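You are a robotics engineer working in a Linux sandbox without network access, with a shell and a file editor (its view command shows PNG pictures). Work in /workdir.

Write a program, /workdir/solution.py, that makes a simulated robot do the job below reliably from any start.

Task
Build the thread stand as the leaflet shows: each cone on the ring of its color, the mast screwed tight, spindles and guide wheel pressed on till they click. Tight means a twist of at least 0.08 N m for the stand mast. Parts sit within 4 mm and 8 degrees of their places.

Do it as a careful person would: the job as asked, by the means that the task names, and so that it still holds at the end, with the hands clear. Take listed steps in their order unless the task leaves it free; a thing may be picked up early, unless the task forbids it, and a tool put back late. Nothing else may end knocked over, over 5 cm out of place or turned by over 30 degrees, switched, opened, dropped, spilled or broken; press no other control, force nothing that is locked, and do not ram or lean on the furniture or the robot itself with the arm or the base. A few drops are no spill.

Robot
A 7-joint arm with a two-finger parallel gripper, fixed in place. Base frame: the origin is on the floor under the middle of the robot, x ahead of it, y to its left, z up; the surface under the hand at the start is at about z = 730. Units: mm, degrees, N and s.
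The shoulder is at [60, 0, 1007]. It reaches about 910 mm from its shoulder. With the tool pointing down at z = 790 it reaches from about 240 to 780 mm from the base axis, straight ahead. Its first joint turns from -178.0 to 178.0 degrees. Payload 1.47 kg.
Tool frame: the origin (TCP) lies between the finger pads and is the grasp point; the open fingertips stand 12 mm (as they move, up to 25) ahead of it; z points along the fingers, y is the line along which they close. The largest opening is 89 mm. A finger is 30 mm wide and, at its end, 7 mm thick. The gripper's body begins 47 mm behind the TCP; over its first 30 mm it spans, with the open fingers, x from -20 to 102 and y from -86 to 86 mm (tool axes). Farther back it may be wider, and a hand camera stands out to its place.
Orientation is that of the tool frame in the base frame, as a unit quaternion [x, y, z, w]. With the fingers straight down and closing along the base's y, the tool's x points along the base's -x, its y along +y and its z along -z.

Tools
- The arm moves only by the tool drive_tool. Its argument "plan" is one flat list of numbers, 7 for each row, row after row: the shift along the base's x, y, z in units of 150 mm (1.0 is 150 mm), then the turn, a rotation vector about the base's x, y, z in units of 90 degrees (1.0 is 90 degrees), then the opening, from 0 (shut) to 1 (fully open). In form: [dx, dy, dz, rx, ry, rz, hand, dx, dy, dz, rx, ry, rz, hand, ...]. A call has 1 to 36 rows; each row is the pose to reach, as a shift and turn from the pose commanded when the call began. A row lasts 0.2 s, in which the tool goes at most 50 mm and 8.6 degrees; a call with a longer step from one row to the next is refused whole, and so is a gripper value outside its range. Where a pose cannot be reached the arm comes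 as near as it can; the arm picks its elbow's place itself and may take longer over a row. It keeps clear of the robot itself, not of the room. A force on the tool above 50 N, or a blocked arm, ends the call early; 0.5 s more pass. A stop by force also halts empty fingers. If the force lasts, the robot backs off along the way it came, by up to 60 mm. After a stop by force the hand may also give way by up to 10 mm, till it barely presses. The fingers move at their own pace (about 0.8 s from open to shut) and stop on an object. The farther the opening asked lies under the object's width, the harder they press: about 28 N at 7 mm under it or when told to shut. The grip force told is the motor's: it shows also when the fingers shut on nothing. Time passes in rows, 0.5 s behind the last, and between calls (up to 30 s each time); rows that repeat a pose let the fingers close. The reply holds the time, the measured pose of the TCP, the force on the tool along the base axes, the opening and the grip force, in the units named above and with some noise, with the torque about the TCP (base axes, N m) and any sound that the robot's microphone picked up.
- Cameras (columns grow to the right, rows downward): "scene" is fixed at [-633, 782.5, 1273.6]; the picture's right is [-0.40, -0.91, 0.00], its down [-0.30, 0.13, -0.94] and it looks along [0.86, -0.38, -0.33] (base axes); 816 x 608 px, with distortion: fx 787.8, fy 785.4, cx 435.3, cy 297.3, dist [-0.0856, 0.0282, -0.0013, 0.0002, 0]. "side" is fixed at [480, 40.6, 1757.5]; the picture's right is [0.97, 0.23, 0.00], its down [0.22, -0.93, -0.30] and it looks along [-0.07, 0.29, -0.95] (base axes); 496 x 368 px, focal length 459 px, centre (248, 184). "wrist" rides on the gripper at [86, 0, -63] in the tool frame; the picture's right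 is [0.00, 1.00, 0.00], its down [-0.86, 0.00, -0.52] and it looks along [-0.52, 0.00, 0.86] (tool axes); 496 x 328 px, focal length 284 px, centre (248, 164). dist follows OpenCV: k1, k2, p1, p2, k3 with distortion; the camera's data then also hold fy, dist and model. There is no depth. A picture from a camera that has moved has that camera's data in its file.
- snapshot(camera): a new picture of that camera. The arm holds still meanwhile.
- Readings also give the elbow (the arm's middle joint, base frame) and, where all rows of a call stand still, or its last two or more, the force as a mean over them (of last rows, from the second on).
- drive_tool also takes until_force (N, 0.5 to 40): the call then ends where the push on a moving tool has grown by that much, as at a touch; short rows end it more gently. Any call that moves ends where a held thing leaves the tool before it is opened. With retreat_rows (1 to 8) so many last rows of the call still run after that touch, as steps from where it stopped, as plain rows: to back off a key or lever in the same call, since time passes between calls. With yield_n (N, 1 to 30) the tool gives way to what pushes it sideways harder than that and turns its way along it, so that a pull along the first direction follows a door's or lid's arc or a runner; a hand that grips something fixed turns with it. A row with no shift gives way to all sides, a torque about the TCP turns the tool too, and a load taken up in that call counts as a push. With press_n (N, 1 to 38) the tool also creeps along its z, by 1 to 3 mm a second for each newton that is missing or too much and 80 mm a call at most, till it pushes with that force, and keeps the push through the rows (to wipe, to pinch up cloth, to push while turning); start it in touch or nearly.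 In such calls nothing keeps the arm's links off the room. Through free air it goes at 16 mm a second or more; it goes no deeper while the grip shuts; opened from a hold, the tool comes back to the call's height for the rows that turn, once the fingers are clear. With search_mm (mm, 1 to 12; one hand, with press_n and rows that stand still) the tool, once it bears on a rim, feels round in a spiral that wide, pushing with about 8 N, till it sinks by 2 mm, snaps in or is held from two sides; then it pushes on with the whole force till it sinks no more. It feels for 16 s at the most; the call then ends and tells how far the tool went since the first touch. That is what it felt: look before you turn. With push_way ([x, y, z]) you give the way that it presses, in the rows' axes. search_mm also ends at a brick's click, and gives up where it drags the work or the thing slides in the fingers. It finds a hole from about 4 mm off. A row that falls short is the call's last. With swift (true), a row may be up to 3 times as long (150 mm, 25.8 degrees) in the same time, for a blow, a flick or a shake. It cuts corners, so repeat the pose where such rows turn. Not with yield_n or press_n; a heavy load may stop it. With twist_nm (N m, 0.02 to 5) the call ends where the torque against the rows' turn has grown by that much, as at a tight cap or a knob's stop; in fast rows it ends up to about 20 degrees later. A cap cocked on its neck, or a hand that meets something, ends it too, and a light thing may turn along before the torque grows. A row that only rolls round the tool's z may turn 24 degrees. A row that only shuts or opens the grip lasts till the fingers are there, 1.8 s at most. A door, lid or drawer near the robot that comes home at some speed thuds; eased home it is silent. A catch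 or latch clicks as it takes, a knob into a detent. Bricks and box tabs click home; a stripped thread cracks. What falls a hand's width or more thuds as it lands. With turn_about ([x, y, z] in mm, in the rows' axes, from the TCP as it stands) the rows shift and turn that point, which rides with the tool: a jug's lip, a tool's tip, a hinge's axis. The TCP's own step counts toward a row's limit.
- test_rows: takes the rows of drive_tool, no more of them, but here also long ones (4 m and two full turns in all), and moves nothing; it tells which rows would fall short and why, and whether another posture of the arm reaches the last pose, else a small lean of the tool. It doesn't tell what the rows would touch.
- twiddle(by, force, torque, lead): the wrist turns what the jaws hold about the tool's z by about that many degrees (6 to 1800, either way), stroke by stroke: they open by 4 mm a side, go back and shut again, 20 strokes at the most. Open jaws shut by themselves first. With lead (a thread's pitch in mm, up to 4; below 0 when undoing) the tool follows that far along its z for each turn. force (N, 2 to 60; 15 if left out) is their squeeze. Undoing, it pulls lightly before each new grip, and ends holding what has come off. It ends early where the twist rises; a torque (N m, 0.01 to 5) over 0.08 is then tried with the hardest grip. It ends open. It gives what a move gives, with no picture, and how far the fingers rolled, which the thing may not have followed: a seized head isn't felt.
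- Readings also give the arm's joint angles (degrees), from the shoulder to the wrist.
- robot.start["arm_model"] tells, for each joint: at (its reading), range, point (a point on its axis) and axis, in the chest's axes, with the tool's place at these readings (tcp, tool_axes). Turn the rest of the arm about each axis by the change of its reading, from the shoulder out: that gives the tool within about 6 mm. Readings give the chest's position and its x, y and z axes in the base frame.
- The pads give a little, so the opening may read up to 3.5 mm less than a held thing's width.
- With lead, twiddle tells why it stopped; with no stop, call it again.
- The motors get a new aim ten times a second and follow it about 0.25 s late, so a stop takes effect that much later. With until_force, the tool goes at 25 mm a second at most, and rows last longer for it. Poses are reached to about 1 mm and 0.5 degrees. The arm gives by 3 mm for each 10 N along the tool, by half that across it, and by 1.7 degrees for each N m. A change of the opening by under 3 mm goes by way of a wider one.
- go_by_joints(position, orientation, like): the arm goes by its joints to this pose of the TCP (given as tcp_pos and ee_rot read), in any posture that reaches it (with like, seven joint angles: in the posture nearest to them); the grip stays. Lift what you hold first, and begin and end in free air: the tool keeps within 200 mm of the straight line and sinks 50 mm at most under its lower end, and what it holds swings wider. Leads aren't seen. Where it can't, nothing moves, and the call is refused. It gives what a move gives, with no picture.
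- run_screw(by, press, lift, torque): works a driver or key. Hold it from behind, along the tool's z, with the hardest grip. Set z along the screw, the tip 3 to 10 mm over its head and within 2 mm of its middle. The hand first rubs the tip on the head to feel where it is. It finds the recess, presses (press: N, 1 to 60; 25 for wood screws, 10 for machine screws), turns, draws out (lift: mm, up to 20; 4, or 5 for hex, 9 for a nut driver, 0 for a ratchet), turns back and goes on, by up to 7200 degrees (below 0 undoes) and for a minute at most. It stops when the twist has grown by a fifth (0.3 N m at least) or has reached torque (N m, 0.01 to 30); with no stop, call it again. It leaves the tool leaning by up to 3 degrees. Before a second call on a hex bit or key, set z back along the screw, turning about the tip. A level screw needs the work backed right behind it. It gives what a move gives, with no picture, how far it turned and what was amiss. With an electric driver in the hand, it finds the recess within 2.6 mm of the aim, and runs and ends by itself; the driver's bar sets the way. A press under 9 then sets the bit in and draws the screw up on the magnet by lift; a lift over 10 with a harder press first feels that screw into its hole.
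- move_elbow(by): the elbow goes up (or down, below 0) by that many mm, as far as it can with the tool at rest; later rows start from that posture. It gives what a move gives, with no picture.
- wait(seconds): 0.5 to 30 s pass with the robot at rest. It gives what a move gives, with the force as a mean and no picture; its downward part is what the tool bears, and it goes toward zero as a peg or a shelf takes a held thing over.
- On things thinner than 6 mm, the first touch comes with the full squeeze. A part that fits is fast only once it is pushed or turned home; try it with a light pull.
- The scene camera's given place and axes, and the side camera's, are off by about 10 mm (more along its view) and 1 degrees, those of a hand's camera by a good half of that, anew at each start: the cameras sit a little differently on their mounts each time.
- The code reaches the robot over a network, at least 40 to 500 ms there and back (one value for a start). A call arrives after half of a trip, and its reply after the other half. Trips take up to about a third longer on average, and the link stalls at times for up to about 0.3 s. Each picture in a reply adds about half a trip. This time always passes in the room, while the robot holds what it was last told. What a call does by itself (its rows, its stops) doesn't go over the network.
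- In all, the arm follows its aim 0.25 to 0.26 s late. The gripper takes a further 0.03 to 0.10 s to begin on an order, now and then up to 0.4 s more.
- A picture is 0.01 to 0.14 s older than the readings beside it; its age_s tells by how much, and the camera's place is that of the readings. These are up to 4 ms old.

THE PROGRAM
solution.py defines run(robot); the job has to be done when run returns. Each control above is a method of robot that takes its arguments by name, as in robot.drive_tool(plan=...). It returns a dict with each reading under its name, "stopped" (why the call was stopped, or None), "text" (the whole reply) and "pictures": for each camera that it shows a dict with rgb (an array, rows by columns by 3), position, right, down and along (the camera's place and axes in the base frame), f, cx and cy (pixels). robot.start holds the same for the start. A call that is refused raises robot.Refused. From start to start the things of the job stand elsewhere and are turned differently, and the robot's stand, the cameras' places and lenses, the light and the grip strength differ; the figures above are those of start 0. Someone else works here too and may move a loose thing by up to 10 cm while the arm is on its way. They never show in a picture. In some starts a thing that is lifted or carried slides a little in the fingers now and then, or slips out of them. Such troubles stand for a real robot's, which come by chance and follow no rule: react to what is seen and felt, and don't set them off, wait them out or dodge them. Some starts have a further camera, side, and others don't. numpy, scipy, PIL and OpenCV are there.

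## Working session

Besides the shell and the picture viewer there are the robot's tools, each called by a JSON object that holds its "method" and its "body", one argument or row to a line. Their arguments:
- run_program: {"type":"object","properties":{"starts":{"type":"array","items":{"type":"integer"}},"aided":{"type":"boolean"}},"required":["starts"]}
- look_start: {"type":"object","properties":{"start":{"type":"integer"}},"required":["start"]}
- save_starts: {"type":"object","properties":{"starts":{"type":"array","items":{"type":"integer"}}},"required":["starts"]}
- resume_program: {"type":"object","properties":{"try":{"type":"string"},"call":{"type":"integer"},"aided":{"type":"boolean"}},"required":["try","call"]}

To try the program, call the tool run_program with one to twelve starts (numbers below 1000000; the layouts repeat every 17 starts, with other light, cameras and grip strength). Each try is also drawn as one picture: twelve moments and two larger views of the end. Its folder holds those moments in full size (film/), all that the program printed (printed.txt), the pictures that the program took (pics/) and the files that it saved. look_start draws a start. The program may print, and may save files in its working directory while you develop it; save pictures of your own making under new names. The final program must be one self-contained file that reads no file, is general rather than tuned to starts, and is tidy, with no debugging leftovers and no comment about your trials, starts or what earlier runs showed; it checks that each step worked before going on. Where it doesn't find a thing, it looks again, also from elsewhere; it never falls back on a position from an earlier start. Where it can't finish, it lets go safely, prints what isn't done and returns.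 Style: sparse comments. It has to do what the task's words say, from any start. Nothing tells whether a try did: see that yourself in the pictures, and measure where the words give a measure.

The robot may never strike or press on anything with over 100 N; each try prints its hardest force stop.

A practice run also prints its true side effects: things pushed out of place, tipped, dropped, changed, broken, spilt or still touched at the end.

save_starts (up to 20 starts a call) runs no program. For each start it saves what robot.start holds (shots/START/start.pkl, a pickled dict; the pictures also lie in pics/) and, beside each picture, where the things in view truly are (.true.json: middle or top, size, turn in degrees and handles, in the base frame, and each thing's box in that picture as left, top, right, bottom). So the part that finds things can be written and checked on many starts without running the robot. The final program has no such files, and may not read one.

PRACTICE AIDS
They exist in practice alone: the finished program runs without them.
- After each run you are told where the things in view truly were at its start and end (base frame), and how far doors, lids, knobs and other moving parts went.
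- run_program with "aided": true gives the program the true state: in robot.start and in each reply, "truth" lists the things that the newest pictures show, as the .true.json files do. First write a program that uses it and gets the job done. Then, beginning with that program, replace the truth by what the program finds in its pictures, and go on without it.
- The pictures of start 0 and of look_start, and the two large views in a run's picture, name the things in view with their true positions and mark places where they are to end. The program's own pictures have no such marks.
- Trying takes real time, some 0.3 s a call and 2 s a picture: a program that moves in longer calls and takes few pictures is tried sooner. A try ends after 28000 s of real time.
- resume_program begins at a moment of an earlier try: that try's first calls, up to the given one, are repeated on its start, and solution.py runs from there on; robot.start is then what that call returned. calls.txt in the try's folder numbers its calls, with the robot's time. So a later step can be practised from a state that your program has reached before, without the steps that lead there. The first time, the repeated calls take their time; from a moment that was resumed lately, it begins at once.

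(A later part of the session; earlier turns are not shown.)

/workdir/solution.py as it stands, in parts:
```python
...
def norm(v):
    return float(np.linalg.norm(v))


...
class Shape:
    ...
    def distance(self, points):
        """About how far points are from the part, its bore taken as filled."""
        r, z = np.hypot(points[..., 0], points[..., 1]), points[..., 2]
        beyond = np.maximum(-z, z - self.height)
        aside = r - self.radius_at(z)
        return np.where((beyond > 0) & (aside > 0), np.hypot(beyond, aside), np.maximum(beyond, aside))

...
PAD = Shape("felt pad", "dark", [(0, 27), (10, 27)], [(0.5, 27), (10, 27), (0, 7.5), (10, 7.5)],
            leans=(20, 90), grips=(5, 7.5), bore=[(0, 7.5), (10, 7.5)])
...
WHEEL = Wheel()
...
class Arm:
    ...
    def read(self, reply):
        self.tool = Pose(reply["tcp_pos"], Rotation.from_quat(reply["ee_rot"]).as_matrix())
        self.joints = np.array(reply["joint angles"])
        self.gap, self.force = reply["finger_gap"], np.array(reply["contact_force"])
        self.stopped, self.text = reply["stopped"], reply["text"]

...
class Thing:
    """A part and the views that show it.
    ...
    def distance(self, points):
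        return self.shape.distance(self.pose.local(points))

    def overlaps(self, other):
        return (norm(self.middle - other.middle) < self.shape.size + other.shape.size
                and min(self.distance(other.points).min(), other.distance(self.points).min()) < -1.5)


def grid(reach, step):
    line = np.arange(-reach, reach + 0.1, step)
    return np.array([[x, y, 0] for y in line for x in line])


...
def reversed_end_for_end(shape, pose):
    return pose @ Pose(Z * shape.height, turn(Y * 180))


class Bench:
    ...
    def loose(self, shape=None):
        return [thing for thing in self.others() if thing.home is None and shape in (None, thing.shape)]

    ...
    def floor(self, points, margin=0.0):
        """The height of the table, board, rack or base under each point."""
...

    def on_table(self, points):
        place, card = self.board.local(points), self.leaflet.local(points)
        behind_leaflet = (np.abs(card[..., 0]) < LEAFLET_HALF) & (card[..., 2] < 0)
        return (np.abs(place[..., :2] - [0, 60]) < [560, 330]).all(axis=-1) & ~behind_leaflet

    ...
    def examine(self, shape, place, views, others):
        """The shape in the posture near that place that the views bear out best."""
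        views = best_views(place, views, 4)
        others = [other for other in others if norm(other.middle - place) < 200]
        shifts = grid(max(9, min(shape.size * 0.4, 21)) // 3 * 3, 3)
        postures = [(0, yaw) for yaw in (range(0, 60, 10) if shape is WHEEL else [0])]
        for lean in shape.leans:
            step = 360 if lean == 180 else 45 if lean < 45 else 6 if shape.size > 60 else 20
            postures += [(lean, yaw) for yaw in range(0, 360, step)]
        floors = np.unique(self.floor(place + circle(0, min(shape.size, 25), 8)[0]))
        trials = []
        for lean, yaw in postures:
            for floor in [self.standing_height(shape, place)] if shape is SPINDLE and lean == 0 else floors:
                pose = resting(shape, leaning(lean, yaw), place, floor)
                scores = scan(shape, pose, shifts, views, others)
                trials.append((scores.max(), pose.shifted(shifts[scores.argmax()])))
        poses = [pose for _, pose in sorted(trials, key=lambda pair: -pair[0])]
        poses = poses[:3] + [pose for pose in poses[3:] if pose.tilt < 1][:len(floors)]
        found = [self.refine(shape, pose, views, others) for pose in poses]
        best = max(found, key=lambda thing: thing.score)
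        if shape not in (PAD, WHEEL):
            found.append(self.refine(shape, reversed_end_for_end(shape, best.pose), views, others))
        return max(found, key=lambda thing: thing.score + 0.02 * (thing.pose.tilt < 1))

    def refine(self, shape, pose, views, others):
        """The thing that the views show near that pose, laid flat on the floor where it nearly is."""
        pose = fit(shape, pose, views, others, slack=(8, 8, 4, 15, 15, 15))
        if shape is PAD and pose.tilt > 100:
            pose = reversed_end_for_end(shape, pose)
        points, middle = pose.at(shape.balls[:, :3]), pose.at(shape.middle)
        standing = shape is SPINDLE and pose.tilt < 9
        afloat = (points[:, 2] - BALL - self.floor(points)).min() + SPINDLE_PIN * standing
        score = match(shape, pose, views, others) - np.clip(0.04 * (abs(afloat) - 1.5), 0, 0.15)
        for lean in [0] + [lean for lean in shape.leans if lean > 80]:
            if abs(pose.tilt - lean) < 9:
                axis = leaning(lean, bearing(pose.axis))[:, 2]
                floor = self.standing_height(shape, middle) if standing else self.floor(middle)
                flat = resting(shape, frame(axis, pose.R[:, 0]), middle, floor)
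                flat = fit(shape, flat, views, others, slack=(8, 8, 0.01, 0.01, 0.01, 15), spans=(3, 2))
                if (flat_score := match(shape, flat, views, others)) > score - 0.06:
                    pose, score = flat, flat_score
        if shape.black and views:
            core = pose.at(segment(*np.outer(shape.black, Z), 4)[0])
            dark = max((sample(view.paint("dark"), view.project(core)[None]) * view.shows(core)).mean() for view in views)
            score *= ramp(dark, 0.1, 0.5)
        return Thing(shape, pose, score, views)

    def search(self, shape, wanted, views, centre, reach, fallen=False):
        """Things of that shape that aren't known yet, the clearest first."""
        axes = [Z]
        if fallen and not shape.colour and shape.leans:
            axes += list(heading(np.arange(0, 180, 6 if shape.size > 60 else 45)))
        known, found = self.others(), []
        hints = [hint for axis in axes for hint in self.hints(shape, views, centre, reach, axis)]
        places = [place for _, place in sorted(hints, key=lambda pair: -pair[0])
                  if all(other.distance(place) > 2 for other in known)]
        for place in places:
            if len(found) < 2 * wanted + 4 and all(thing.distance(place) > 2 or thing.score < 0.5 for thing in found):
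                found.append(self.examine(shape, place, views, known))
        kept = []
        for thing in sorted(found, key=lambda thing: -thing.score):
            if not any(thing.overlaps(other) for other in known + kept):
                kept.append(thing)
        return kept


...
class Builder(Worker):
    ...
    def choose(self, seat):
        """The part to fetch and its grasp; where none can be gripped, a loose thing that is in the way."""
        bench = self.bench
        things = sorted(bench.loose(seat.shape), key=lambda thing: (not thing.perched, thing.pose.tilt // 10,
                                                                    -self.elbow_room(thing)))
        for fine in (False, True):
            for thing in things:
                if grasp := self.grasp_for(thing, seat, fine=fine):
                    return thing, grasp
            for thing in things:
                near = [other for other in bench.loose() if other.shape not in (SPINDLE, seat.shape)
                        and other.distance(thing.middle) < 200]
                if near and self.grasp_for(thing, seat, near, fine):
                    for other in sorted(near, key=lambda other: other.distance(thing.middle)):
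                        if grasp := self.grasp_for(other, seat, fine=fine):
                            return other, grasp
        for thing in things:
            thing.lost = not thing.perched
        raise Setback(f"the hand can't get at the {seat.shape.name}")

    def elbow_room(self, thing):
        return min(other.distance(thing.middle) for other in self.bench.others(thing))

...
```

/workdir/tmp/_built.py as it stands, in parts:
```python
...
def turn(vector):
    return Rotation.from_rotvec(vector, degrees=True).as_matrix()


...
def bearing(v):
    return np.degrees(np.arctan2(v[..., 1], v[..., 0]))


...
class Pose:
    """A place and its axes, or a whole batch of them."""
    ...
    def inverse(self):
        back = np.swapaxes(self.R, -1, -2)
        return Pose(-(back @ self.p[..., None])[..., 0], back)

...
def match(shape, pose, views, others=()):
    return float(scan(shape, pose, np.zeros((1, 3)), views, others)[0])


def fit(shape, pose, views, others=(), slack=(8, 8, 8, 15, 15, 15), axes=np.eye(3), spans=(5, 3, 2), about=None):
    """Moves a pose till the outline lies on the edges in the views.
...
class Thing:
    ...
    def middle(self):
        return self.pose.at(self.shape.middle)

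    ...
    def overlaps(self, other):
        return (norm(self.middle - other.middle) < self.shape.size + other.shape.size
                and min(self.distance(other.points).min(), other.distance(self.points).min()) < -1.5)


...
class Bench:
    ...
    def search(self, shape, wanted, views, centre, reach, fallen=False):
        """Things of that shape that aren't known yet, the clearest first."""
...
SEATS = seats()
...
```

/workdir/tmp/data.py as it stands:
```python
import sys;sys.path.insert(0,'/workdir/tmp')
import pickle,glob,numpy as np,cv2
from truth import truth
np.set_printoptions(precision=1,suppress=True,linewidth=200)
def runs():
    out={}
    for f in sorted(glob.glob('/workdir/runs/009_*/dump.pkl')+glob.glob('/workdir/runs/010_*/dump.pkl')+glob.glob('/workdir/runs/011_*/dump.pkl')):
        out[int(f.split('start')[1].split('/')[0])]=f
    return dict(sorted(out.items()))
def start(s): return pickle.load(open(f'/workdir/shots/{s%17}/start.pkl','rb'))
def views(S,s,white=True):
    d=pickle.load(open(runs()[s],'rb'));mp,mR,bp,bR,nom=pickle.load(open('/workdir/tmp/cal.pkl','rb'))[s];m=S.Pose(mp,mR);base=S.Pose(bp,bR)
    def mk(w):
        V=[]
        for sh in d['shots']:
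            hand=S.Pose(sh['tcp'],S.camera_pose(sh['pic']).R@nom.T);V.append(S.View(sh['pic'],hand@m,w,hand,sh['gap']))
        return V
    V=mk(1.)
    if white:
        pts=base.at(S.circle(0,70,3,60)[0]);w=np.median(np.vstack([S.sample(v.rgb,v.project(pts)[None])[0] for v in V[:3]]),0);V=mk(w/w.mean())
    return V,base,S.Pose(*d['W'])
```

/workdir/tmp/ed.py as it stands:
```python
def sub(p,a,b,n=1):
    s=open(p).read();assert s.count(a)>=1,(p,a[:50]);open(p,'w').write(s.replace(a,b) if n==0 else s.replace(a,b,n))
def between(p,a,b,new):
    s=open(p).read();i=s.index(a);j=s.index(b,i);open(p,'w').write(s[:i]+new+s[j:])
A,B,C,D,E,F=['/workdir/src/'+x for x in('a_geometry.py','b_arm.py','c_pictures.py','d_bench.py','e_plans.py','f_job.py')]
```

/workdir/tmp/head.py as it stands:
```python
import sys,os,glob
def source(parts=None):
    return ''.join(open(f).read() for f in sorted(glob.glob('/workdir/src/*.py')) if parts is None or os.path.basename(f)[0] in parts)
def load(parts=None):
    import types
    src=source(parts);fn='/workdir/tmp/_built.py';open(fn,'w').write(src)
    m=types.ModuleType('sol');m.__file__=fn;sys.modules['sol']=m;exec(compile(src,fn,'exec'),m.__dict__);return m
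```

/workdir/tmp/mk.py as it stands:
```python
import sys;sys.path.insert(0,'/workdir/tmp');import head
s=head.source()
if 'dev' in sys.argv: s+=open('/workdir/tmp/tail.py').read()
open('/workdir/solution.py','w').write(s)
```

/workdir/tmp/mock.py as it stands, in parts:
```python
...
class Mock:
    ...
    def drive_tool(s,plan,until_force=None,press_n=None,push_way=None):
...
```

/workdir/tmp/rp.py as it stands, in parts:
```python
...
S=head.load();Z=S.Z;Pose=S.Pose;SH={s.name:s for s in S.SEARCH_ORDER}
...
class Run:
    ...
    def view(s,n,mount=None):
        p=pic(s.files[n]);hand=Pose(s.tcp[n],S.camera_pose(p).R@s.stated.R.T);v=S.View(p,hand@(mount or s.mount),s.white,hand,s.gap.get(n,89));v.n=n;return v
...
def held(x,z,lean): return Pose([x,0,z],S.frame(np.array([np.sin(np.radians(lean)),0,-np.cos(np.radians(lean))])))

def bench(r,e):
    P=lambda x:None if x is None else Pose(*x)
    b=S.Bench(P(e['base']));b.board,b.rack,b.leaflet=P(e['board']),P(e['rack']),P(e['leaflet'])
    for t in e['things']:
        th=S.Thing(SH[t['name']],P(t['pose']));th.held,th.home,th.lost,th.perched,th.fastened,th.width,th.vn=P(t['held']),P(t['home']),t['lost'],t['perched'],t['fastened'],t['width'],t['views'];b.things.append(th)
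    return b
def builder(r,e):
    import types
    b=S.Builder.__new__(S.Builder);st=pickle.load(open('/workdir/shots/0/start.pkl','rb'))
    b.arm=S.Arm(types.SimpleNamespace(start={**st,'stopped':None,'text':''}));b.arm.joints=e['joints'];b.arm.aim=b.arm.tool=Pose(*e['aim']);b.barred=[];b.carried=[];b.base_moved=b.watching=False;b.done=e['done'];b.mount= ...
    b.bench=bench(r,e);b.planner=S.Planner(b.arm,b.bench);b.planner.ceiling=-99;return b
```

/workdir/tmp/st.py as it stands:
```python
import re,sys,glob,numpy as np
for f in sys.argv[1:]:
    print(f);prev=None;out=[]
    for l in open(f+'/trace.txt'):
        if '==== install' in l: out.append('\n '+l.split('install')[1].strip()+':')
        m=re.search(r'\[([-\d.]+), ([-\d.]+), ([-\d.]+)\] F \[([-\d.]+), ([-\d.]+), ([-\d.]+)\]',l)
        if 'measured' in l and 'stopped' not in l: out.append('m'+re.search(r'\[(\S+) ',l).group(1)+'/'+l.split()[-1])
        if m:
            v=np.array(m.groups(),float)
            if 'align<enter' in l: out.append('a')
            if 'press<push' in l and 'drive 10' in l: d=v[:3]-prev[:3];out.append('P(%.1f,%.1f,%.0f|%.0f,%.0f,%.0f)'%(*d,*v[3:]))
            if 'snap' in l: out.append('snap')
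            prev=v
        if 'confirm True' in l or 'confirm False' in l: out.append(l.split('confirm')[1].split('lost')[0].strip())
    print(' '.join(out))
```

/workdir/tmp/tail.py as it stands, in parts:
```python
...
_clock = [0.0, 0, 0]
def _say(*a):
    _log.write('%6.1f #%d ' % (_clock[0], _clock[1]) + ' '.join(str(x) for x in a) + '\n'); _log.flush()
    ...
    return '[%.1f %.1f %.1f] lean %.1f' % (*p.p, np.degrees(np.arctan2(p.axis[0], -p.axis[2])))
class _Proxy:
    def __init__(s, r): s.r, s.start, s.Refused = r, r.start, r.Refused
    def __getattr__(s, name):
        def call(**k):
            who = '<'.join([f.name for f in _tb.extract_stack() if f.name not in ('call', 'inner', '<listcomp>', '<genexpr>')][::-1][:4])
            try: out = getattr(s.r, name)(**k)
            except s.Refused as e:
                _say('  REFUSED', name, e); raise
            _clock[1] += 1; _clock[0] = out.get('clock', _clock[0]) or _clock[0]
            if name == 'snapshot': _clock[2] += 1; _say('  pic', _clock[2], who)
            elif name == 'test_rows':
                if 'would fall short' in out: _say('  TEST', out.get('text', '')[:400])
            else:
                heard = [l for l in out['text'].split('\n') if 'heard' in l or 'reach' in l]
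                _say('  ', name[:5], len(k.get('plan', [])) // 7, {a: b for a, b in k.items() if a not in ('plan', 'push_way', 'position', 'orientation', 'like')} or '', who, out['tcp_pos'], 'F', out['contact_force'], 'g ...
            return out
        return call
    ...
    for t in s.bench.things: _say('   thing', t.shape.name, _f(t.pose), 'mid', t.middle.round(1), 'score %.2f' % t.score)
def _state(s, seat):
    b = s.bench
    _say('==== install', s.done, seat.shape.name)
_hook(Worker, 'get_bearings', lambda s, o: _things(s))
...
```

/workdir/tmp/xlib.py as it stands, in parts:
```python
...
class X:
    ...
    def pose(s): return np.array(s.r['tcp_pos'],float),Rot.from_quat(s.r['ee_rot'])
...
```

View /workdir/tmp/o.jpg

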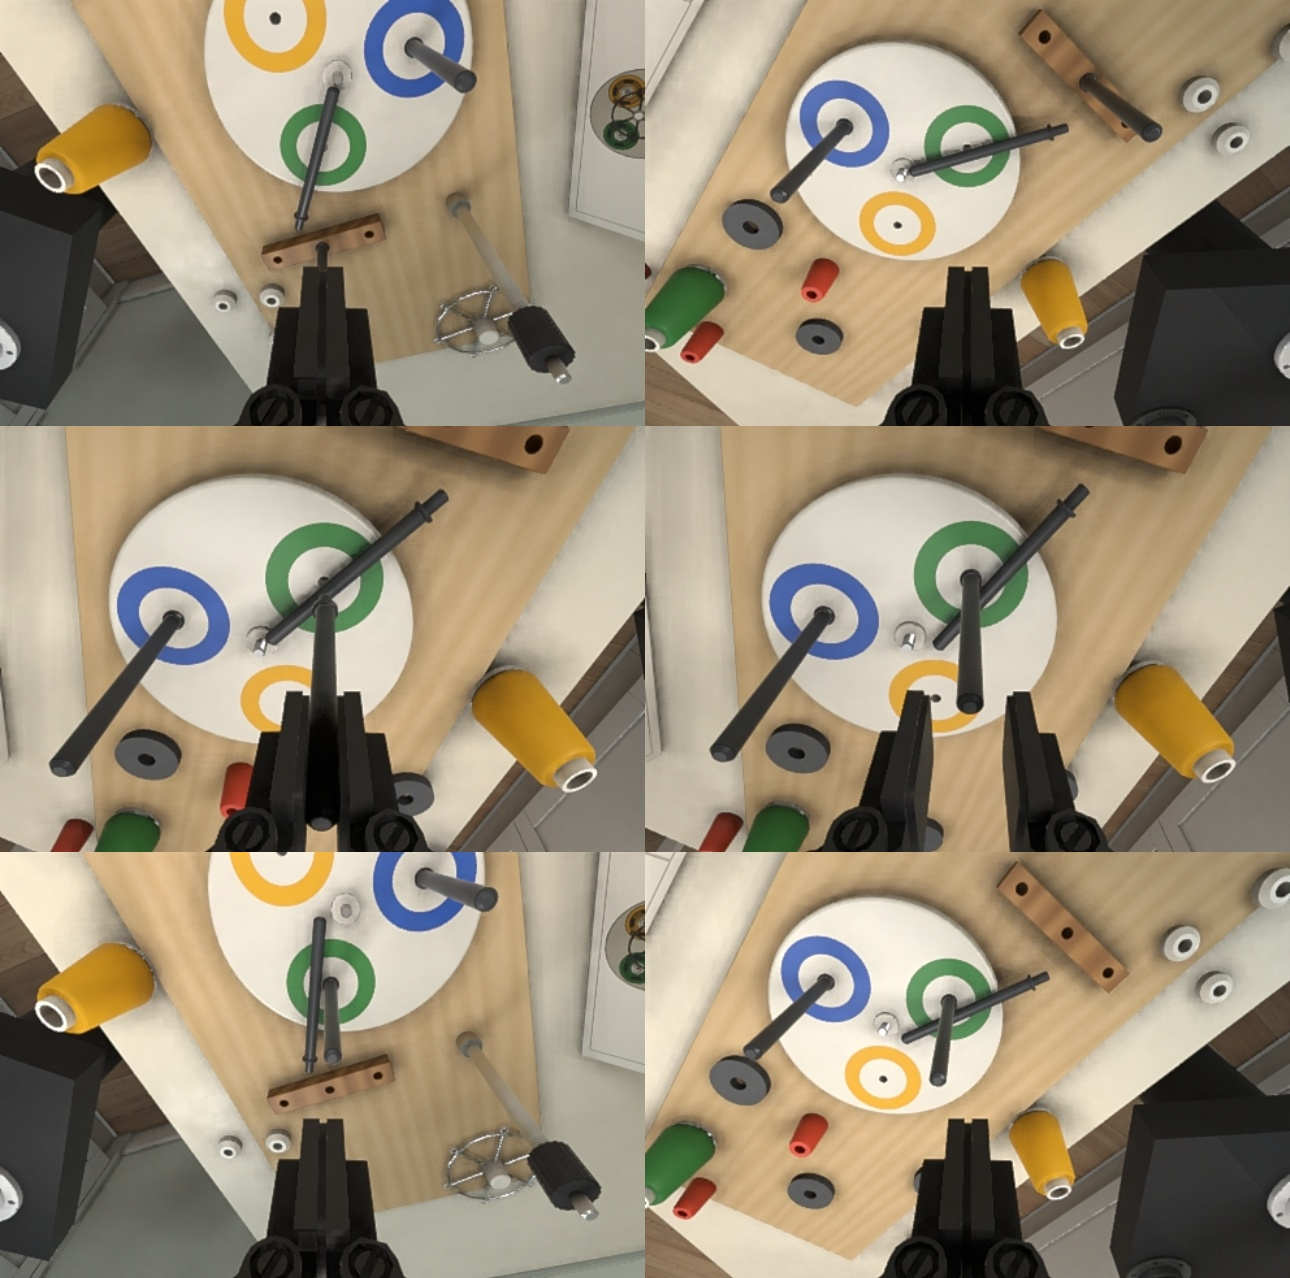

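```bash
cd /workdir/tmp && cat > t25.py <<'E'
from rp import *
import time
r=Run('017_start40');E=r.ev['list']
e=[e for e in E if e['kind']=='catch_up' and e['call']==108][0]
b=builder(r,e);bench=b.bench
t=[t for t in bench.things if t.lost][0];bench.things.remove(t)
V=[r.view(n) for n in (28,29)]
place=np.r_[t.middle[:2],bench.board.p[2]]
old=bench.examine
def ex(shape,place,views,others):
    th=old(shape,place,views,others);print('   examine',place,'->',th.middle,th.pose.tilt,S.bearing(th.pose.axis),'%.2f'%th.score,[o.shape.name for o in others if th.overlaps(o)]);return th
bench.examine=ex
t0=time.time()
for th in bench.search(S.SPINDLE,1,V,place,200,True): print(th.middle,th.pose.tilt,th.score)
print(time.time()-t0)
E
python3 t25.py
```

```text
   examine [344.8 402.8 768. ] -> [350.9 421.5 814.5] 8.604073095242784e-05 -158.41081892038417 0.60 ['spindle']
   examine [530.8 540.8 737. ] -> [516.6 557.6 736.1] 90.99999967039207 -41.224475553310405 0.12 []
   examine [362.8 540.8 814.5] -> [376.9 518.8 814.5] 2.6162277103736507e-05 106.37680364560416 0.61 ['spindle']
   examine [341.8 402.8 768. ] -> [350.9 421.5 814.5] 8.604073095242784e-05 -158.41081892038417 0.60 ['spindle']
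   examine [530.8 537.8 737. ] -> [516.6 557.6 736.1] 90.99999967039207 -41.224475553310405 0.12 []
   examine [266.8 552.8 748. ] -> [265.8 568.1 810.5] 9.88314448090898e-06 -113.01804501523465 0.00 []
[516.6 557.6 736.1] 90.99999967039207 0.11664023
[265.8 568.1 810.5] 9.88314448090898e-06 0.0
9.556315422058105
```

```bash
cd /workdir && for s in 34 35 36; do echo "== $s"; grep -B9 -A0 '!! pick' runs/017_start$s/trace.txt | cut -c1-190; grep -A30 '!! pick' runs/017_start$s/trace.txt | grep -v "drive\|pic " | head -8| cut -c1-190; done; echo; awk '/install 16/,0' runs/017_start34/trace.txt | cut -c1-190
```

```text
== 34
 546.3 #301 installed True
 546.3 #301 ==== install 12 retainer
 551.7 #303    drive 14  follow<travel<fetch<install [427.2, 177.7, 833.2] F [0.4, -0.4, 0.9] gap 44.5 J3 7 J7 -3  
 551.7 #304   pic 53 picture<inspect<fetch<install
 551.7 #304 inspected retainer [426.4 178.6 730.0] tilt 0.0@5 mid [426.4 178.6 737. ]
 555.6 #306    drive 5  follow<travel<pick<fetch [424.2, 180.1, 783.0] F [0.7, 0.3, 0.2] gap 44.5 J3 7 J7 -1  
 557.9 #307    drive 4 {'until_force': 5} follow<lower<pick<fetch [426.6, 177.7, 757.0] F [-0.5, -0.1, -0.2] gap 44.5 J3 7 J7 -1  
 559.7 #308    drive 2  set_opening<pick<fetch<install [426.6, 177.7, 757.2] F [-0.5, -0.1, -0.7] gap 0.0 J3 7 J7 -1  
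 561.4 #309    drive 2  set_opening<pick<fetch<install [426.6, 177.7, 757.2] F [-0.4, -0.7, -0.5] gap 44.6 J3 7 J7 -1  
 561.4 #309 !! pick Setback the fingers didn't close on the retainer as they should
 561.4 #309 !! pick Setback the fingers didn't close on the retainer as they should
--
 870.5 #424 inspected guide wheel [727.3 179.1 741.0] tilt 0.0@-57 mid [727.3 179.1 753. ]
 874.3 #426    drive 5  follow<travel<pick<fetch [728.5, 180.5, 800.3] F [-0.2, -0.3, -0.7] gap 38.8 J3 -5 J7 85  
 876.4 #427    drive 4 {'until_force': 5} follow<lower<pick<fetch [727.4, 181.2, 778.5] F [-0.2, -0.3, -0.9] gap 38.8 J3 -5 J7 85  
 877.4 #428    drive 1  follow<align<pick<fetch [728.0, 179.6, 779.0] F [-0.1, -0.1, 0.1] gap 38.8 J3 -5 J7 85  
 878.5 #429    drive 1  follow<align<pick<fetch [727.5, 181.2, 777.7] F [-0.3, -0.1, 0.1] gap 38.8 J3 -5 J7 85  
 879.5 #430    drive 1  follow<align<pick<fetch [726.8, 179.8, 777.5] F [0.4, 0.0, -0.3] gap 38.8 J3 -5 J7 85  
 881.2 #431    drive 2  set_opening<pick<fetch<install [726.6, 179.4, 778.0] F [0.1, -0.9, 0.2] gap 22.0 J3 -4 J7 85  
 883.0 #432    drive 5  follow<move<rise<pick [727.1, 179.9, 810.1] F [0.0, 0.7, -0.7] gap 0.4 J3 -5 J7 85  
 884.7 #433    drive 2  set_opening<check_grip<rise<pick [727.1, 179.8, 810.1] F [0.4, 0.8, 0.1] gap 40.2 J3 -5 J7 85  
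 884.7 #433 !! pick Slip the guide wheel slipped out of the fingers
 884.7 #433 !! pick Slip the guide wheel slipped out of the fingers
 561.4 #309 !! pick Setback the fingers didn't close on the retainer as they should
 561.4 #309 !! pick Setback the fingers didn't close on the retainer as they should
 561.4 #309 !! install Setback the fingers didn't close on the retainer as they should
 563.5 #310 ==== install 12 retainer
 563.5 #310 LOST retainer [426.4 178.6 730.0] tilt 0.0@5
 573.8 #316 identify ['retainer'] {} True [('retainer', '[378.5 211.7 730.0] tilt 0.0@-151', 0.61)]
 579.7 #319 inspected retainer [378.4 211.8 730.0] tilt 0.0@71 mid [378.4 211.8 737. ]
 590.7 #325 picked retainer cost 2.2 width 26.6 gap 26.8 tool tilt 0 [0.4 0.0 26.8] lean -0.1
== 35
 190.1 #113 installed True
 190.1 #113 ==== install 3 felt pad
 194.6 #115    drive 12  follow<travel<fetch<install [501.0, 99.6, 842.7] F [0.0, 0.3, -0.3] gap 71.6 J3 37 J7 49  
 194.6 #116   pic 25 picture<inspect<fetch<install
 194.6 #116 inspected felt pad [500.1 97.2 741.0] tilt 0.0@3 mid [500.1  97.2 746. ]
 198.3 #118    drive 5  follow<travel<pick<fetch [499.4, 99.9, 789.2] F [-0.2, 0.1, -0.6] gap 71.6 J3 36 J7 55  
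 200.3 #119    drive 4 {'until_force': 5} follow<lower<pick<fetch [500.4, 97.8, 764.6] F [0.7, 0.2, -0.1] gap 71.6 J3 32 J7 58  
 202.2 #120    drive 2  set_opening<pick<fetch<install [501.0, 97.3, 765.2] F [-0.2, 0.2, 2.9] gap 0.0 J3 32 J7 58  
 203.9 #121    drive 2  set_opening<pick<fetch<install [499.9, 97.5, 764.4] F [-0.4, -0.2, -0.2] gap 71.4 J3 32 J7 58  
 203.9 #121 !! pick Setback the fingers didn't close on the felt pad as they should
 203.9 #121 !! pick Setback the fingers didn't close on the felt pad as they should
 203.9 #121 !! pick Setback the fingers didn't close on the felt pad as they should
 203.9 #121 !! pick Setback the fingers didn't close on the felt pad as they should
 203.9 #121 !! install Setback the fingers didn't close on the felt pad as they should
 205.8 #122 ==== install 3 felt pad
 205.8 #122 LOST felt pad [500.1 97.2 741.0] tilt 0.0@3
 215.9 #128 identify ['felt pad'] {} True [('felt pad', '[589.3 76.9 741.0] tilt 0.0@134', 0.65)]
 222.9 #131 inspected felt pad [589.2 77.1 741.0] tilt 0.0@131 mid [589.2  77.1 746. ]
 231.6 #136 picked felt pad cost 3.2 width 54.0 gap 54.1 tool tilt 0 [-0.4 0.0 24.4] lean 0.0
== 36
 573.5 #310 installed True
 573.5 #310 ==== install 14 retainer
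 579.8 #312    drive 18  follow<travel<fetch<install [463.8, 180.7, 831.4] F [-0.7, 0.1, 0.3] gap 44.5 J3 -11 J7 111  
 579.8 #313   pic 60 picture<inspect<fetch<install
 579.8 #313 inspected retainer [497.4 212.6 738.8] tilt 40.0@-135 mid [494.2 209.5 744.1]
 584.1 #315    drive 4  follow<travel<pick<fetch [488.4, 203.4, 795.5] F [0.2, -0.2, 0.4] gap 44.5 J3 -5 J7 101  
 586.5 #316    drive 5 {'until_force': 5} follow<lower<pick<fetch [487.4, 203.8, 763.7] F [-0.2, 0.2, -0.8] gap 44.5 J3 -3 J7 85  
 588.3 #317    drive 2  set_opening<pick<fetch<install [487.4, 203.8, 763.8] F [0.0, -0.5, 0.5] gap 0.0 J3 -3 J7 85  
 590.0 #318    drive 2  set_opening<pick<fetch<install [487.4, 203.8, 763.8] F [-0.3, 0.5, 0.1] gap 44.5 J3 -3 J7 85  
 590.0 #318 !! pick Setback the fingers didn't close on the retainer as they should
 590.0 #318 !! pick Setback the fingers didn't close on the retainer as they should
 590.0 #318 !! pick Setback the fingers didn't close on the retainer as they should
 590.0 #318 !! pick Setback the fingers didn't close on the retainer as they should
 590.0 #318 !! install Setback the fingers didn't close on the retainer as they should
 592.0 #319 ==== install 14 retainer
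 592.0 #319 LOST retainer [497.4 212.6 738.8] tilt 40.0@-135
 607.3 #326 identify ['retainer'] {} True [('retainer', '[429.1 210.8 730.0] tilt 0.0@-144', 0.59)]
 612.5 #329 inspected retainer [428.9 210.6 730.0] tilt 0.0@-171 mid [428.9 210.6 737. ]
 621.8 #334 picked retainer cost 2.2 width 26.6 gap 27.0 tool tilt 0 [0.4 0.0 26.5] lean -0.0

 865.1 #421 ==== install 16 guide wheel
 870.5 #423    drive 14  follow<travel<fetch<install [726.8, 177.3, 852.3] F [0.0, 0.2, -0.1] gap 38.8 J3 -5 J7 87  
 870.5 #424   pic 71 picture<inspect<fetch<install
 870.5 #424 inspected guide wheel [727.3 179.1 741.0] tilt 0.0@-57 mid [727.3 179.1 753. ]
 874.3 #426    drive 5  follow<travel<pick<fetch [728.5, 180.5, 800.3] F [-0.2, -0.3, -0.7] gap 38.8 J3 -5 J7 85  
 876.4 #427    drive 4 {'until_force': 5} follow<lower<pick<fetch [727.4, 181.2, 778.5] F [-0.2, -0.3, -0.9] gap 38.8 J3 -5 J7 85  
 877.4 #428    drive 1  follow<align<pick<fetch [728.0, 179.6, 779.0] F [-0.1, -0.1, 0.1] gap 38.8 J3 -5 J7 85  
 878.5 #429    drive 1  follow<align<pick<fetch [727.5, 181.2, 777.7] F [-0.3, -0.1, 0.1] gap 38.8 J3 -5 J7 85  
 879.5 #430    drive 1  follow<align<pick<fetch [726.8, 179.8, 777.5] F [0.4, 0.0, -0.3] gap 38.8 J3 -5 J7 85  
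 881.2 #431    drive 2  set_opening<pick<fetch<install [726.6, 179.4, 778.0] F [0.1, -0.9, 0.2] gap 22.0 J3 -4 J7 85  
 883.0 #432    drive 5  follow<move<rise<pick [727.1, 179.9, 810.1] F [0.0, 0.7, -0.7] gap 0.4 J3 -5 J7 85  
 884.7 #433    drive 2  set_opening<check_grip<rise<pick [727.1, 179.8, 810.1] F [0.4, 0.8, 0.1] gap 40.2 J3 -5 J7 85  
 884.7 #433 !! pick Slip the guide wheel slipped out of the fingers
 884.7 #433 !! pick Slip the guide wheel slipped out of the fingers
 884.7 #433 !! install Slip the guide wheel slipped out of the fingers
 886.8 #434    drive 6  follow<move<rise<persist [726.7, 178.6, 867.5] F [0.5, 0.2, 1.0] gap 40.2 J3 -5 J7 85  
 886.8 #434 ==== install 16 guide wheel
 886.8 #434 LOST guide wheel [727.4 179.6 773.1] tilt 0.3@-148
 893.0 #436    drive 24  follow<travel<look<catch_up [693.5, 190.6, 991.2] F [0.4, -0.3, -0.7] gap 0.1 J3 18 J7 -52  
 893.0 #437   pic 72 picture<look<catch_up<fetch
 898.9 #439    drive 20  follow<travel<look<catch_up [698.9, 147.9, 990.9] F [-0.2, -0.7, 0.6] gap 0.1 J3 -1 J7 56  
 898.9 #440   pic 73 picture<look<catch_up<fetch
 898.9 #440 identify ['guide wheel'] {} True [('guide wheel', '[726.0 177.8 741.0] tilt 0.0@166', 0.59)]
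 903.9 #442    drive 10  follow<travel<fetch<install [724.9, 179.4, 852.2] F [0.0, 1.3, -0.1] gap 40.0 J3 3 J7 29  
 903.9 #443   pic 74 picture<inspect<fetch<install
 903.9 #443 inspected guide wheel [725.7 178.2 741.0] tilt 0.0@-56 mid [725.7 178.2 753. ]
 907.5 #445    drive 5  follow<travel<pick<fetch [726.0, 177.7, 803.1] F [-0.4, 0.5, 0.0] gap 40.0 J3 3 J7 27  
 909.7 #446    drive 4 {'until_force': 5} follow<lower<pick<fetch [726.1, 176.9, 777.9] F [-0.7, -0.2, 0.1] gap 40.0 J3 3 J7 27  
 910.8 #447    drive 1  follow<align<pick<fetch [726.0, 176.9, 777.8] F [0.5, -0.4, 0.7] gap 40.0 J3 3 J7 27  
 911.9 #448    drive 1  follow<align<pick<fetch [726.5, 177.9, 777.5] F [0.5, -0.4, -0.2] gap 40.0 J3 3 J7 27  
 913.5 #449    drive 2  set_opening<pick<fetch<install [726.6, 177.8, 777.6] F [1.0, 0.5, -0.3] gap 22.1 J3 3 J7 27  
 915.4 #450    drive 5  follow<move<rise<pick [725.5, 178.0, 807.8] F [-0.2, -0.2, -0.5] gap 22.1 J3 3 J7 27  
 915.4 #450 picked guide wheel cost 1.4 width 21.6 gap 22.1 tool tilt 0 [-0.9 -0.0 36.6] lean 0.0
 920.1 #452    drive 16  follow<travel<deliver<install [514.5, 370.6, 1017.1] F [-1.1, 0.1, 0.2] gap 22.1 J3 5 J7 63  
 920.1 #452 held     [-0.9 -0.0 36.6] lean 0.0
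 920.1 #453   pic 75 picture<measure<deliver<install
 920.1 #453 measured [-1.0 0.1 36.5] lean 0.3
 922.7 #454    drive 5 {'until_force': 4} follow<move<enter<deliver [513.9, 371.0, 995.3] F [0.1, 0.0, -0.5] gap 22.1 J3 5 J7 64  
 925.5 #455    drive 10 {'press_n': 8} press<push<enter<deliver [513.4, 371.3, 979.7] F [-1.4, -1.9, 6.9] gap 22.1 J3 5 J7 64  ['heard: snap']
 927.5 #456    drive 5 {'press_n': 12} press<push<enter<deliver [513.3, 371.2, 979.7] F [-1.8, -1.9, 11.2] gap 22.1 J3 5 J7 64  
 929.4 #457    drive 2  set_opening<release<deliver<install [513.2, 371.1, 979.6] F [0.1, -0.7, 0.7] gap 35.5 J3 5 J7 64  
 930.9 #458    drive 3  follow<move<rise<release [513.2, 370.7, 1021.2] F [-0.3, 0.2, -0.6] gap 36.0 J3 5 J7 63  
 930.9 #459   pic 76 picture<confirm<install<persist
 930.9 #459 confirm True lift 0.0 lost False
 930.9 #459 installed True
 932.8 #460    drive 3  follow<move<rise<rise_to [513.6, 370.0, 1065.9] F [-0.6, 0.5, 0.4] gap 35.8 J3 6 J7 63  
 932.8 #460 cpu 106.671171085
```

```bash
cd /workdir && python3 tmp/st.py runs/017_start3[4568] runs/017_start41 | cut -c1-220
```

```text
runs/017_start34

 0 spindle: m-1.2/0.1 a a P(-0.1,0.6,-18|-2,-1,7) snap True lift 0.0 
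 1 spindle: m-0.1/-0.1 a P(0.5,-1.0,-17|-4,-3,8) snap True lift -0.5 
 2 spindle: m-0.4/0.2 a a a P(0.1,-0.5,-16|-4,-5,8) snap True lift 0.5 
 3 felt pad: m-0.1/0.1 P(-0.1,-0.4,-26|0,0,-1) True lift 0.0 
 4 felt pad: m-0.4/0.5 a P(0.1,0.0,-24|1,-1,0) True lift 0.0 
 5 felt pad: m0.2/-0.1 a a P(0.0,0.3,-23|0,0,-1) True lift 2.0 
 6 cone holder: m0.7/0.0 a a a a P(0.1,0.4,-27|0,-1,-1) True lift 0.5 
 7 cone holder: m-0.5/0.4 a a a P(0.6,0.0,-23|-0,0,0) True lift 0.0 
 8 cone holder: m-0.4/0.3 a P(0.4,0.0,-23|0,0,-1) True lift 1.0 
 9 blue cone: m-1.2/1.9 P(-0.5,0.1,-26|-1,0,-1) True lift -2.0 
 10 green cone: m-1.6/1.5 P(0.2,0.0,-24|-0,-0,-1) True lift -2.0 
 11 gold cone: m-2.0/1.6 a P(0.3,-0.3,-24|-0,1,-0) True lift -2.0 
 12 retainer: 
 12 retainer: m0.3/-0.1 a a a a a P(-0.7,-0.2,-26|-1,-0,-0) True lift 0.5 
 13 retainer: m-0.7/0.2 a P(0.4,-0.2,-22|0,0,0) True lift 0.0 
 14 retainer: m-6.8/-121.0 
 14 retainer: m-5.9/57.1 P(0.1,0.3,-20|0,-0,-0) True lift 0.0 
 15 mast: m-0.9/0.1 a a a a a P(0.7,-0.2,-11|-0,-0,4) True lift 1.5 
 16 guide wheel: 
 16 guide wheel: m-1.0/0.3 P(-0.5,0.3,-16|-1,-2,7) snap True lift 0.0
runs/017_start35

 0 spindle: m-0.5/0.1 a a a a a a a P(0.2,0.4,-17|-3,1,8) snap True lift 0.0 
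 1 spindle: m-0.2/-0.0 a a a a P(0.8,-0.5,-17|-4,0,10) snap True lift -0.5 
 2 spindle: m0.2/-0.1 a a a a a P(0.4,0.0,-18|-3,0,8) snap True lift 0.5 
 3 felt pad: 
 3 felt pad: m-0.5/0.1 P(0.9,-0.1,-22|1,0,0) True lift 0.0 
 4 felt pad: m-0.5/0.0 P(0.0,-0.2,-21|-0,-0,-0) True lift 0.0 
 5 felt pad: m-1.4/1.3 P(0.2,-0.6,-21|0,-1,1) True lift -1.5 
 6 cone holder: m1.0/-0.4 a a P(-0.1,0.3,-21|0,1,-0) True lift 0.0 
 7 cone holder: m-0.3/-0.5 a a a a P(0.2,-0.6,-10|0,-1,0) True lift -1.0 
 8 cone holder: m-7.8/14.9 a a P(0.2,0.0,-22|-0,0,0) True lift 0.0 
 9 blue cone: m-0.4/0.6 a a P(-0.1,-0.5,-24|0,0,-2) True lift 0.0 
 10 green cone: m-0.8/0.6 P(-0.3,0.2,-21|-1,-0,-1) True lift -2.0 
 11 gold cone: m0.3/0.3 P(0.1,0.0,-22|0,-0,-0) True lift -1.5 
 12 retainer: m-8.9/0.6 a a a P(0.2,0.1,-7|-3,1,4) True lift -0.5 
 13 retainer: m-0.6/0.0 a P(-0.2,0.2,-21|0,-1,0) True lift 0.0 
 14 retainer: m13.0/-29.5 a a a P(0.7,0.4,-21|0,0,-1) True lift 0.0 
 15 mast: m0.1/0.1 a a a P(-0.6,0.1,-13|-5,1,5) True lift 0.5 
 16 guide wheel: m-0.7/1.2 P(0.0,0.0,-6|-4,0,6) m-0.7/1.5 a a P(-0.1,-0.2,-6|-5,-1,7) m-0.5/1.2 a a P(0.9,0.1,-16|-0,-0,7) snap True lift -1.0
runs/017_start36

 0 spindle: m0.1/-0.1 a a a a a a P(0.1,0.5,-18|-2,-2,9) snap True lift 0.0 
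 1 spindle: m-0.1/-0.1 a a P(0.4,0.6,-17|-1,-0,8) snap True lift 0.0 
 2 spindle: m-0.2/0.1 P(-0.3,-0.1,-17|-3,-4,8) snap True lift 0.0 
 3 felt pad: m9.1/0.3 P(0.8,-0.1,-28|1,1,-0) True lift -1.0 
 4 felt pad: m-16.7/74.3 P(-0.2,-0.2,-20|0,0,-0) True lift 1.5 
 5 felt pad: m-0.1/1.0 P(0.0,0.2,-25|-0,-0,-0) True lift -0.5 
 6 cone holder: m7.0/-15.1 P(0.3,0.1,-28|0,0,1) True lift -1.0 
 7 cone holder: m-0.2/0.0 a a a P(0.1,0.4,-25|-0,0,-0) True lift -1.0 
 8 cone holder: m0.2/0.3 P(-0.4,0.2,-24|-1,0,1) True lift -2.0 
 9 blue cone: m-15.8/15.6 P(-0.5,-0.4,-29|1,-1,-1) True lift -0.4 
 10 green cone: m-0.6/0.9 P(0.3,0.1,-25|1,-1,-0) True lift -2.0 
 11 gold cone: m-0.8/0.4 P(0.3,-0.3,-25|0,-0,-1) True lift 0.0 
 12 retainer: m10.7/-0.3 P(0.1,-0.2,-28|-1,-0,0) True lift -1.5 
 13 retainer: m-0.1/0.3 P(-0.1,0.0,-26|1,-0,1) True lift -1.0 
 14 retainer: 
 14 retainer: m0.5/0.1 P(0.1,-0.2,-26|1,-0,-1) True lift 0.0 
 15 mast: m-43.4/15.3 a a P(-0.4,-0.4,-12|-2,-1,4) False lift 5.4 
 15 mast: m1.4/-0.6 a a a a a a a a P(-0.3,0.2,-12|-2,-1,4) True lift 0.5 
 16 guide wheel: m-0.7/1.8 P(-0.1,0.5,-17|-2,-2,8) snap True lift -2.0
runs/017_start38

 0 spindle: m-0.4/0.3 P(-0.2,-0.3,-17|-4,-0,8) snap True lift -0.5 
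 1 spindle: m-0.9/0.5 a a a a P(0.5,0.8,-17|-4,-1,8) snap True lift 0.0 
 2 spindle: m-0.4/-0.1 a P(0.3,0.2,-16|-3,-1,8) snap True lift 0.0 
 3 felt pad: m-0.6/0.1 P(0.0,-0.6,-22|0,1,-0) True lift 1.0 
 4 felt pad: m0.3/-0.1 P(0.2,0.7,-21|-1,0,1) True lift -0.8 
 5 felt pad: m-0.7/-0.1 P(0.0,0.2,-21|-0,0,0) True lift -1.5 
 6 cone holder: m-0.8/0.4 a P(0.5,0.1,-19|0,-0,1) True lift -0.5 
 7 cone holder: m-0.2/0.1 a P(0.4,-0.2,-21|-0,-1,-1) True lift -2.0 
 8 cone holder: m37.4/-107.1 
 8 cone holder: m24.2/-59.4 a P(0.5,-0.7,-15|-0,-1,-0) True lift -1.3 
 9 blue cone: m-1.4/1.0 P(-0.1,0.2,-22|-1,-0,-1) True lift -1.0 
 10 green cone: m-1.6/1.0 P(0.1,0.4,-21|0,-0,-1) True lift -2.0 
 11 gold cone: m-1.1/1.0 P(0.1,0.0,-20|-1,0,-1) True lift -2.0 
 12 retainer: m0.7/0.4 P(0.1,0.1,-6|-4,-0,5) True lift 1.0 
 13 retainer: m-0.8/-0.3 a a P(-0.3,0.6,-21|0,-0,0) True lift 0.5 
 14 retainer: m-0.1/0.5 a a P(0.0,-0.2,-13|1,0,0) True lift -2.0 
 15 mast: m-0.7/0.2 P(-0.1,-0.6,-12|-5,-2,6) True lift 0.5 
 16 guide wheel: m-0.3/2.4 P(-0.1,0.3,-16|-2,0,6) snap True lift -1.5
runs/017_start41

 0 spindle: m0.1/-0.3 a a a P(0.9,-0.3,-17|-1,-3,8) snap True lift -0.5 
 1 spindle: m0.6/-0.1 a P(0.2,-0.1,-17|-3,-3,9) snap True lift -1.5 
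 2 spindle: m0.0/-0.0 a a a a P(1.4,1.6,-4|-1,-0,8) m-0.3/0.1 a a a a a P(-0.5,-0.3,-17|-2,-3,8) snap True lift 0.0 
 3 felt pad: m0.8/0.5 P(-0.2,-0.6,-23|0,1,-1) True lift 0.0 
 4 felt pad: m-1.1/0.3 P(-0.2,-0.9,-21|0,-0,-0) True lift 0.0 
 5 felt pad: m-0.1/0.9 a a a P(-0.2,-0.7,-22|0,0,0) True lift 0.0 
 6 cone holder: m0.8/0.3 a a P(0.1,-0.1,-25|0,-0,-0) True lift 0.0 
 7 cone holder: m-0.4/-0.2 a P(0.2,0.5,-22|-0,0,0) True lift 0.0 
 8 cone holder: m-0.6/-0.3 a a a a a a a a a P(0.1,0.4,-23|-0,-0,0) True lift 0.5 
 9 blue cone: m9.0/0.6 P(0.1,0.2,-25|-1,0,-1) True lift -2.0 
 10 green cone: m-18.8/59.9 a P(-0.1,-0.2,-22|0,-1,-1) True lift 1.0 
 11 gold cone: m-0.5/0.6 a P(0.2,0.2,-22|0,0,-1) True lift -0.5 
 12 retainer: m-0.7/0.3 a P(0.1,0.1,-23|1,-1,0) True lift -0.5 
 13 retainer: m0.4/0.6 a a P(0.2,-0.2,-21|-1,-0,-0) True lift 0.0 
 14 retainer: m-0.2/0.1 a P(0.0,0.7,-22|-0,-1,-0) True lift -0.5 
 15 mast: m0.1/0.0 a a a P(-0.3,0.0,-12|-1,-1,6) True lift 0.0 
 16 guide wheel: m-0.2/0.8 P(-0.2,0.1,-16|-2,-2,8) snap True lift -2.0
```

```bash
cd /workdir/tmp && cat > t26.py <<'E'
from rp import *
for name in sys.argv[1:]:
    r=Run(name);E=r.ev['list'];e=[e for e in E if e['kind']=='confirm'][-1];b=bench(r,e);v=r.view(e['pic']+1)
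    home=b.base@S.SEATS[-1].home;out=[]
    for yaw in range(-30,30,2):
        out.append((S.match(S.WHEEL,home@Pose(R=S.turn(Z*yaw)),[v]),yaw))
    s,y=max(out);p=S.fit(S.WHEEL,home@Pose(R=S.turn(Z*y)),[v],slack=(2,2,3,1,1,15),spans=(3,2))
    q=b.base.inverse()@p;print(name,'%.2f'%s,y,q.p,'tilt %.1f'%q.tilt,'yaw %.1f'%S.bearing(q.R[:,0]))
E
python3 t26.py 017_start34 017_start35 017_start36 017_start38 017_start41; grep -h -B3 "Slip" ../runs/01[0-3]*/trace.txt | grep drive | cut -c1-260
```

```text
017_start34 0.58 0 [  0.1  -0.  182.7] tilt 0.4 yaw -0.2
017_start35 0.51 0 [ -0.3   0.1 182.5] tilt 0.1 yaw -0.1
017_start36 0.56 2 [  0.    0.  181.9] tilt 0.5 yaw 1.0
017_start38 0.50 2 [  0.2   0.2 182.5] tilt 0.4 yaw 1.5
017_start41 0.48 2 [  0.3  -0.2 182.4] tilt 0.6 yaw 1.1
```

```bash
cd /workdir/tmp && python3 - <<'E'
from ed import *
s=open('tail.py').read()
s=s.replace('''            try: out = getattr(s.r, name)(**k)
''','''            if name == 'drive_tool' and who.startswith('follow<travel<deliver') and _B and _B[0].carried and _B[0].done not in _dropped:
                _dropped.add(_B[0].done)
                if _B[0].done in _drops(s.start):
                    rows = np.reshape(k['plan'], (-1, 7)); cut = int(_rng.integers(1, len(rows) + 1)); rows = rows[:cut].copy()
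                    hand = rows[0, 6]; rows[max(cut - 2, 0):, 6] = min(1, (_B[0].carried[0].width + 30) / 89)
                    rows = np.vstack([rows, rows[-1:], rows[-1:]])[:36]
                    s.r.drive_tool(plan=rows.ravel().tolist()); _clock[1] += 1
                    out = dict(s.r.drive_tool(plan=[0] * 6 + [hand] + [0] * 6 + [hand])); out['stopped'] = 'the held thing left the tool'
                    _clock[1] += 1
                    _say('DROPPED', _B[0].carried[0].shape.name, 'row', cut, 'of', len(k['plan']) // 7, out['tcp_pos'], out['finger_gap'])
                    return out
            try: out = getattr(s.r, name)(**k)
''')
s=s.replace('class _Proxy:','''_B, _dropped, _rng, _chosen = [], set(), None, None
def _drops(start):
    global _rng, _chosen
    if _chosen is None:
        _rng = np.random.default_rng(int(start['pictures']['wrist']['rgb'].sum()))
        _chosen = {i for i in _DROP[1] if _rng.random() < _DROP[0]}
    return _chosen
class _Proxy:''')
s=s.replace("def _state(s, seat):\n","def _state(s, seat):\n    _B[:] = [s]\n")
open('tail.py','w').write(s)
open('mk.py','w').write('''import sys;sys.path.insert(0,'/workdir/tmp');import head
s=head.source()
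if 'dev' in sys.argv: s+='\\n_DROP = (%s)\\n'%(sys.argv[2] if len(sys.argv)>2 else '0, []')+open('/workdir/tmp/tail.py').read()
open('/workdir/solution.py','w').write(s)
''')
between(D,'''        poses = [pose for _, pose in sorted(trials''','''    def refine(''','''        poses = [pose for _, pose in sorted(trials, key=lambda pair: -pair[0])]
        poses = [pose for pose in poses if not Thing(shape, pose).overlaps(others, 4)] or poses
        poses = poses[:3] + [pose for pose in poses[3:] if pose.tilt < 1][:len(floors)]
        found = [self.refine(shape, pose, views, others) for pose in poses]
        best = max(found, key=lambda thing: thing.score)
        if shape not in (PAD, WHEEL):
            found.append(self.refine(shape, reversed_end_for_end(shape, best.pose), views, others))
        return max(found, key=lambda thing: thing.score + 0.02 * (thing.pose.tilt < 1) - thing.overlaps(others))

''')
between(D,'''    def overlaps(self, other):''','''def grid(''','''    def overlaps(self, others, depth=1.5):
        return any(norm(self.middle - other.middle) < self.shape.size + other.shape.size
                   and min(self.distance(other.points).min(), other.distance(self.points).min()) < -depth
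                   for other in others)


''')
sub(D,"if not any(thing.overlaps(other) for other in known + kept):","if not thing.overlaps(known + kept):")
E
grep -n "overlaps" ../src/*.py mock.py; python3 t25.py 2>&1 | sed 's/^/  /' | tail -5
```

```text
../src/d_bench.py:25:    def overlaps(self, others, depth=1.5):
../src/d_bench.py:161:        poses = [pose for pose in poses if not Thing(shape, pose).overlaps(others, 4)] or poses
../src/d_bench.py:167:        return max(found, key=lambda thing: thing.score + 0.02 * (thing.pose.tilt < 1) - thing.overlaps(others))
../src/d_bench.py:206:            if not thing.overlaps(known + kept):
mock.py:65:            if s.held is not None and s.held.overlaps(th) and S.norm((s.held.pose.p-th.pose.p)[:2])>14: s.say('HIT',s.held.shape.name,th.shape.name)
                                                                                                                                                                     ~~~~~~~~~~~^^^
    File "/workdir/tmp/_built.py", line 757, in overlaps
      for other in others)
                   ^^^^^^
  TypeError: 'Thing' object is not iterable
```

```bash
cd /workdir/tmp && python3 - <<'E'
from ed import *
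sub('mock.py','s.held.overlaps(th)','s.held.overlaps([th])')
sub('t25.py','if th.overlaps(o)','if th.overlaps([o])')
sub(F,'''        things = sorted(bench.loose(seat.shape), key=lambda thing: (not thing.perched, thing.pose.tilt // 10,
                                                                    -self.elbow_room(thing)))
''','''        things = sorted(bench.loose(seat.shape), key=lambda thing: (
            not thing.perched, not bench.on_base(thing), thing.pose.tilt // 10, -self.elbow_room(thing)))
''')
sub(D,'''    def on_table(self, points):''','''    def on_base(self, thing):
        return (self.floor(thing.points) == self.base.p[2]).any()

    def on_table(self, points):''')
E
python3 t25.py 2>&1 | sed 's/^/  /' | tail -12; cd ..; python3 tmp/mk.py dev "0.7, range(0,9)"; grep -n "_DROP =" solution.py
```

```text
     examine [344.8 402.8 768. ] -> [344.8 403.4 767.1] 90.9999267341036 110.60820034872333 0.53 []
     examine [530.8 540.8 737. ] -> [516.6 557.6 736.1] 90.99999967039207 -41.224475553310405 0.12 []
     examine [362.8 540.8 814.5] -> [353.5 546.7 768.2] 74.05418094057798 107.931877283751 0.03 []
     examine [530.8 537.8 737. ] -> [516.6 557.6 736.1] 90.99999967039207 -41.224475553310405 0.12 []
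     examine [266.8 552.8 748. ] -> [265.8 568.1 810.5] 9.88314448090898e-06 -113.01804501523465 0.00 []
     examine [266.8 552.8 748. ] -> [265.8 568.1 810.5] 9.88314448090898e-06 -113.01804501523465 0.00 []
  [344.8 403.4 767.1] 90.9999267341036 0.5284612
  [516.6 557.6 736.1] 90.99999967039207 0.11664023
  [353.5 546.7 768.2] 74.05418094057798 0.031074046914816623
  [265.8 568.1 810.5] 9.88314448090898e-06 0.0
  6.476160526275635
1752:_DROP = (0.7, range(0,9))
```

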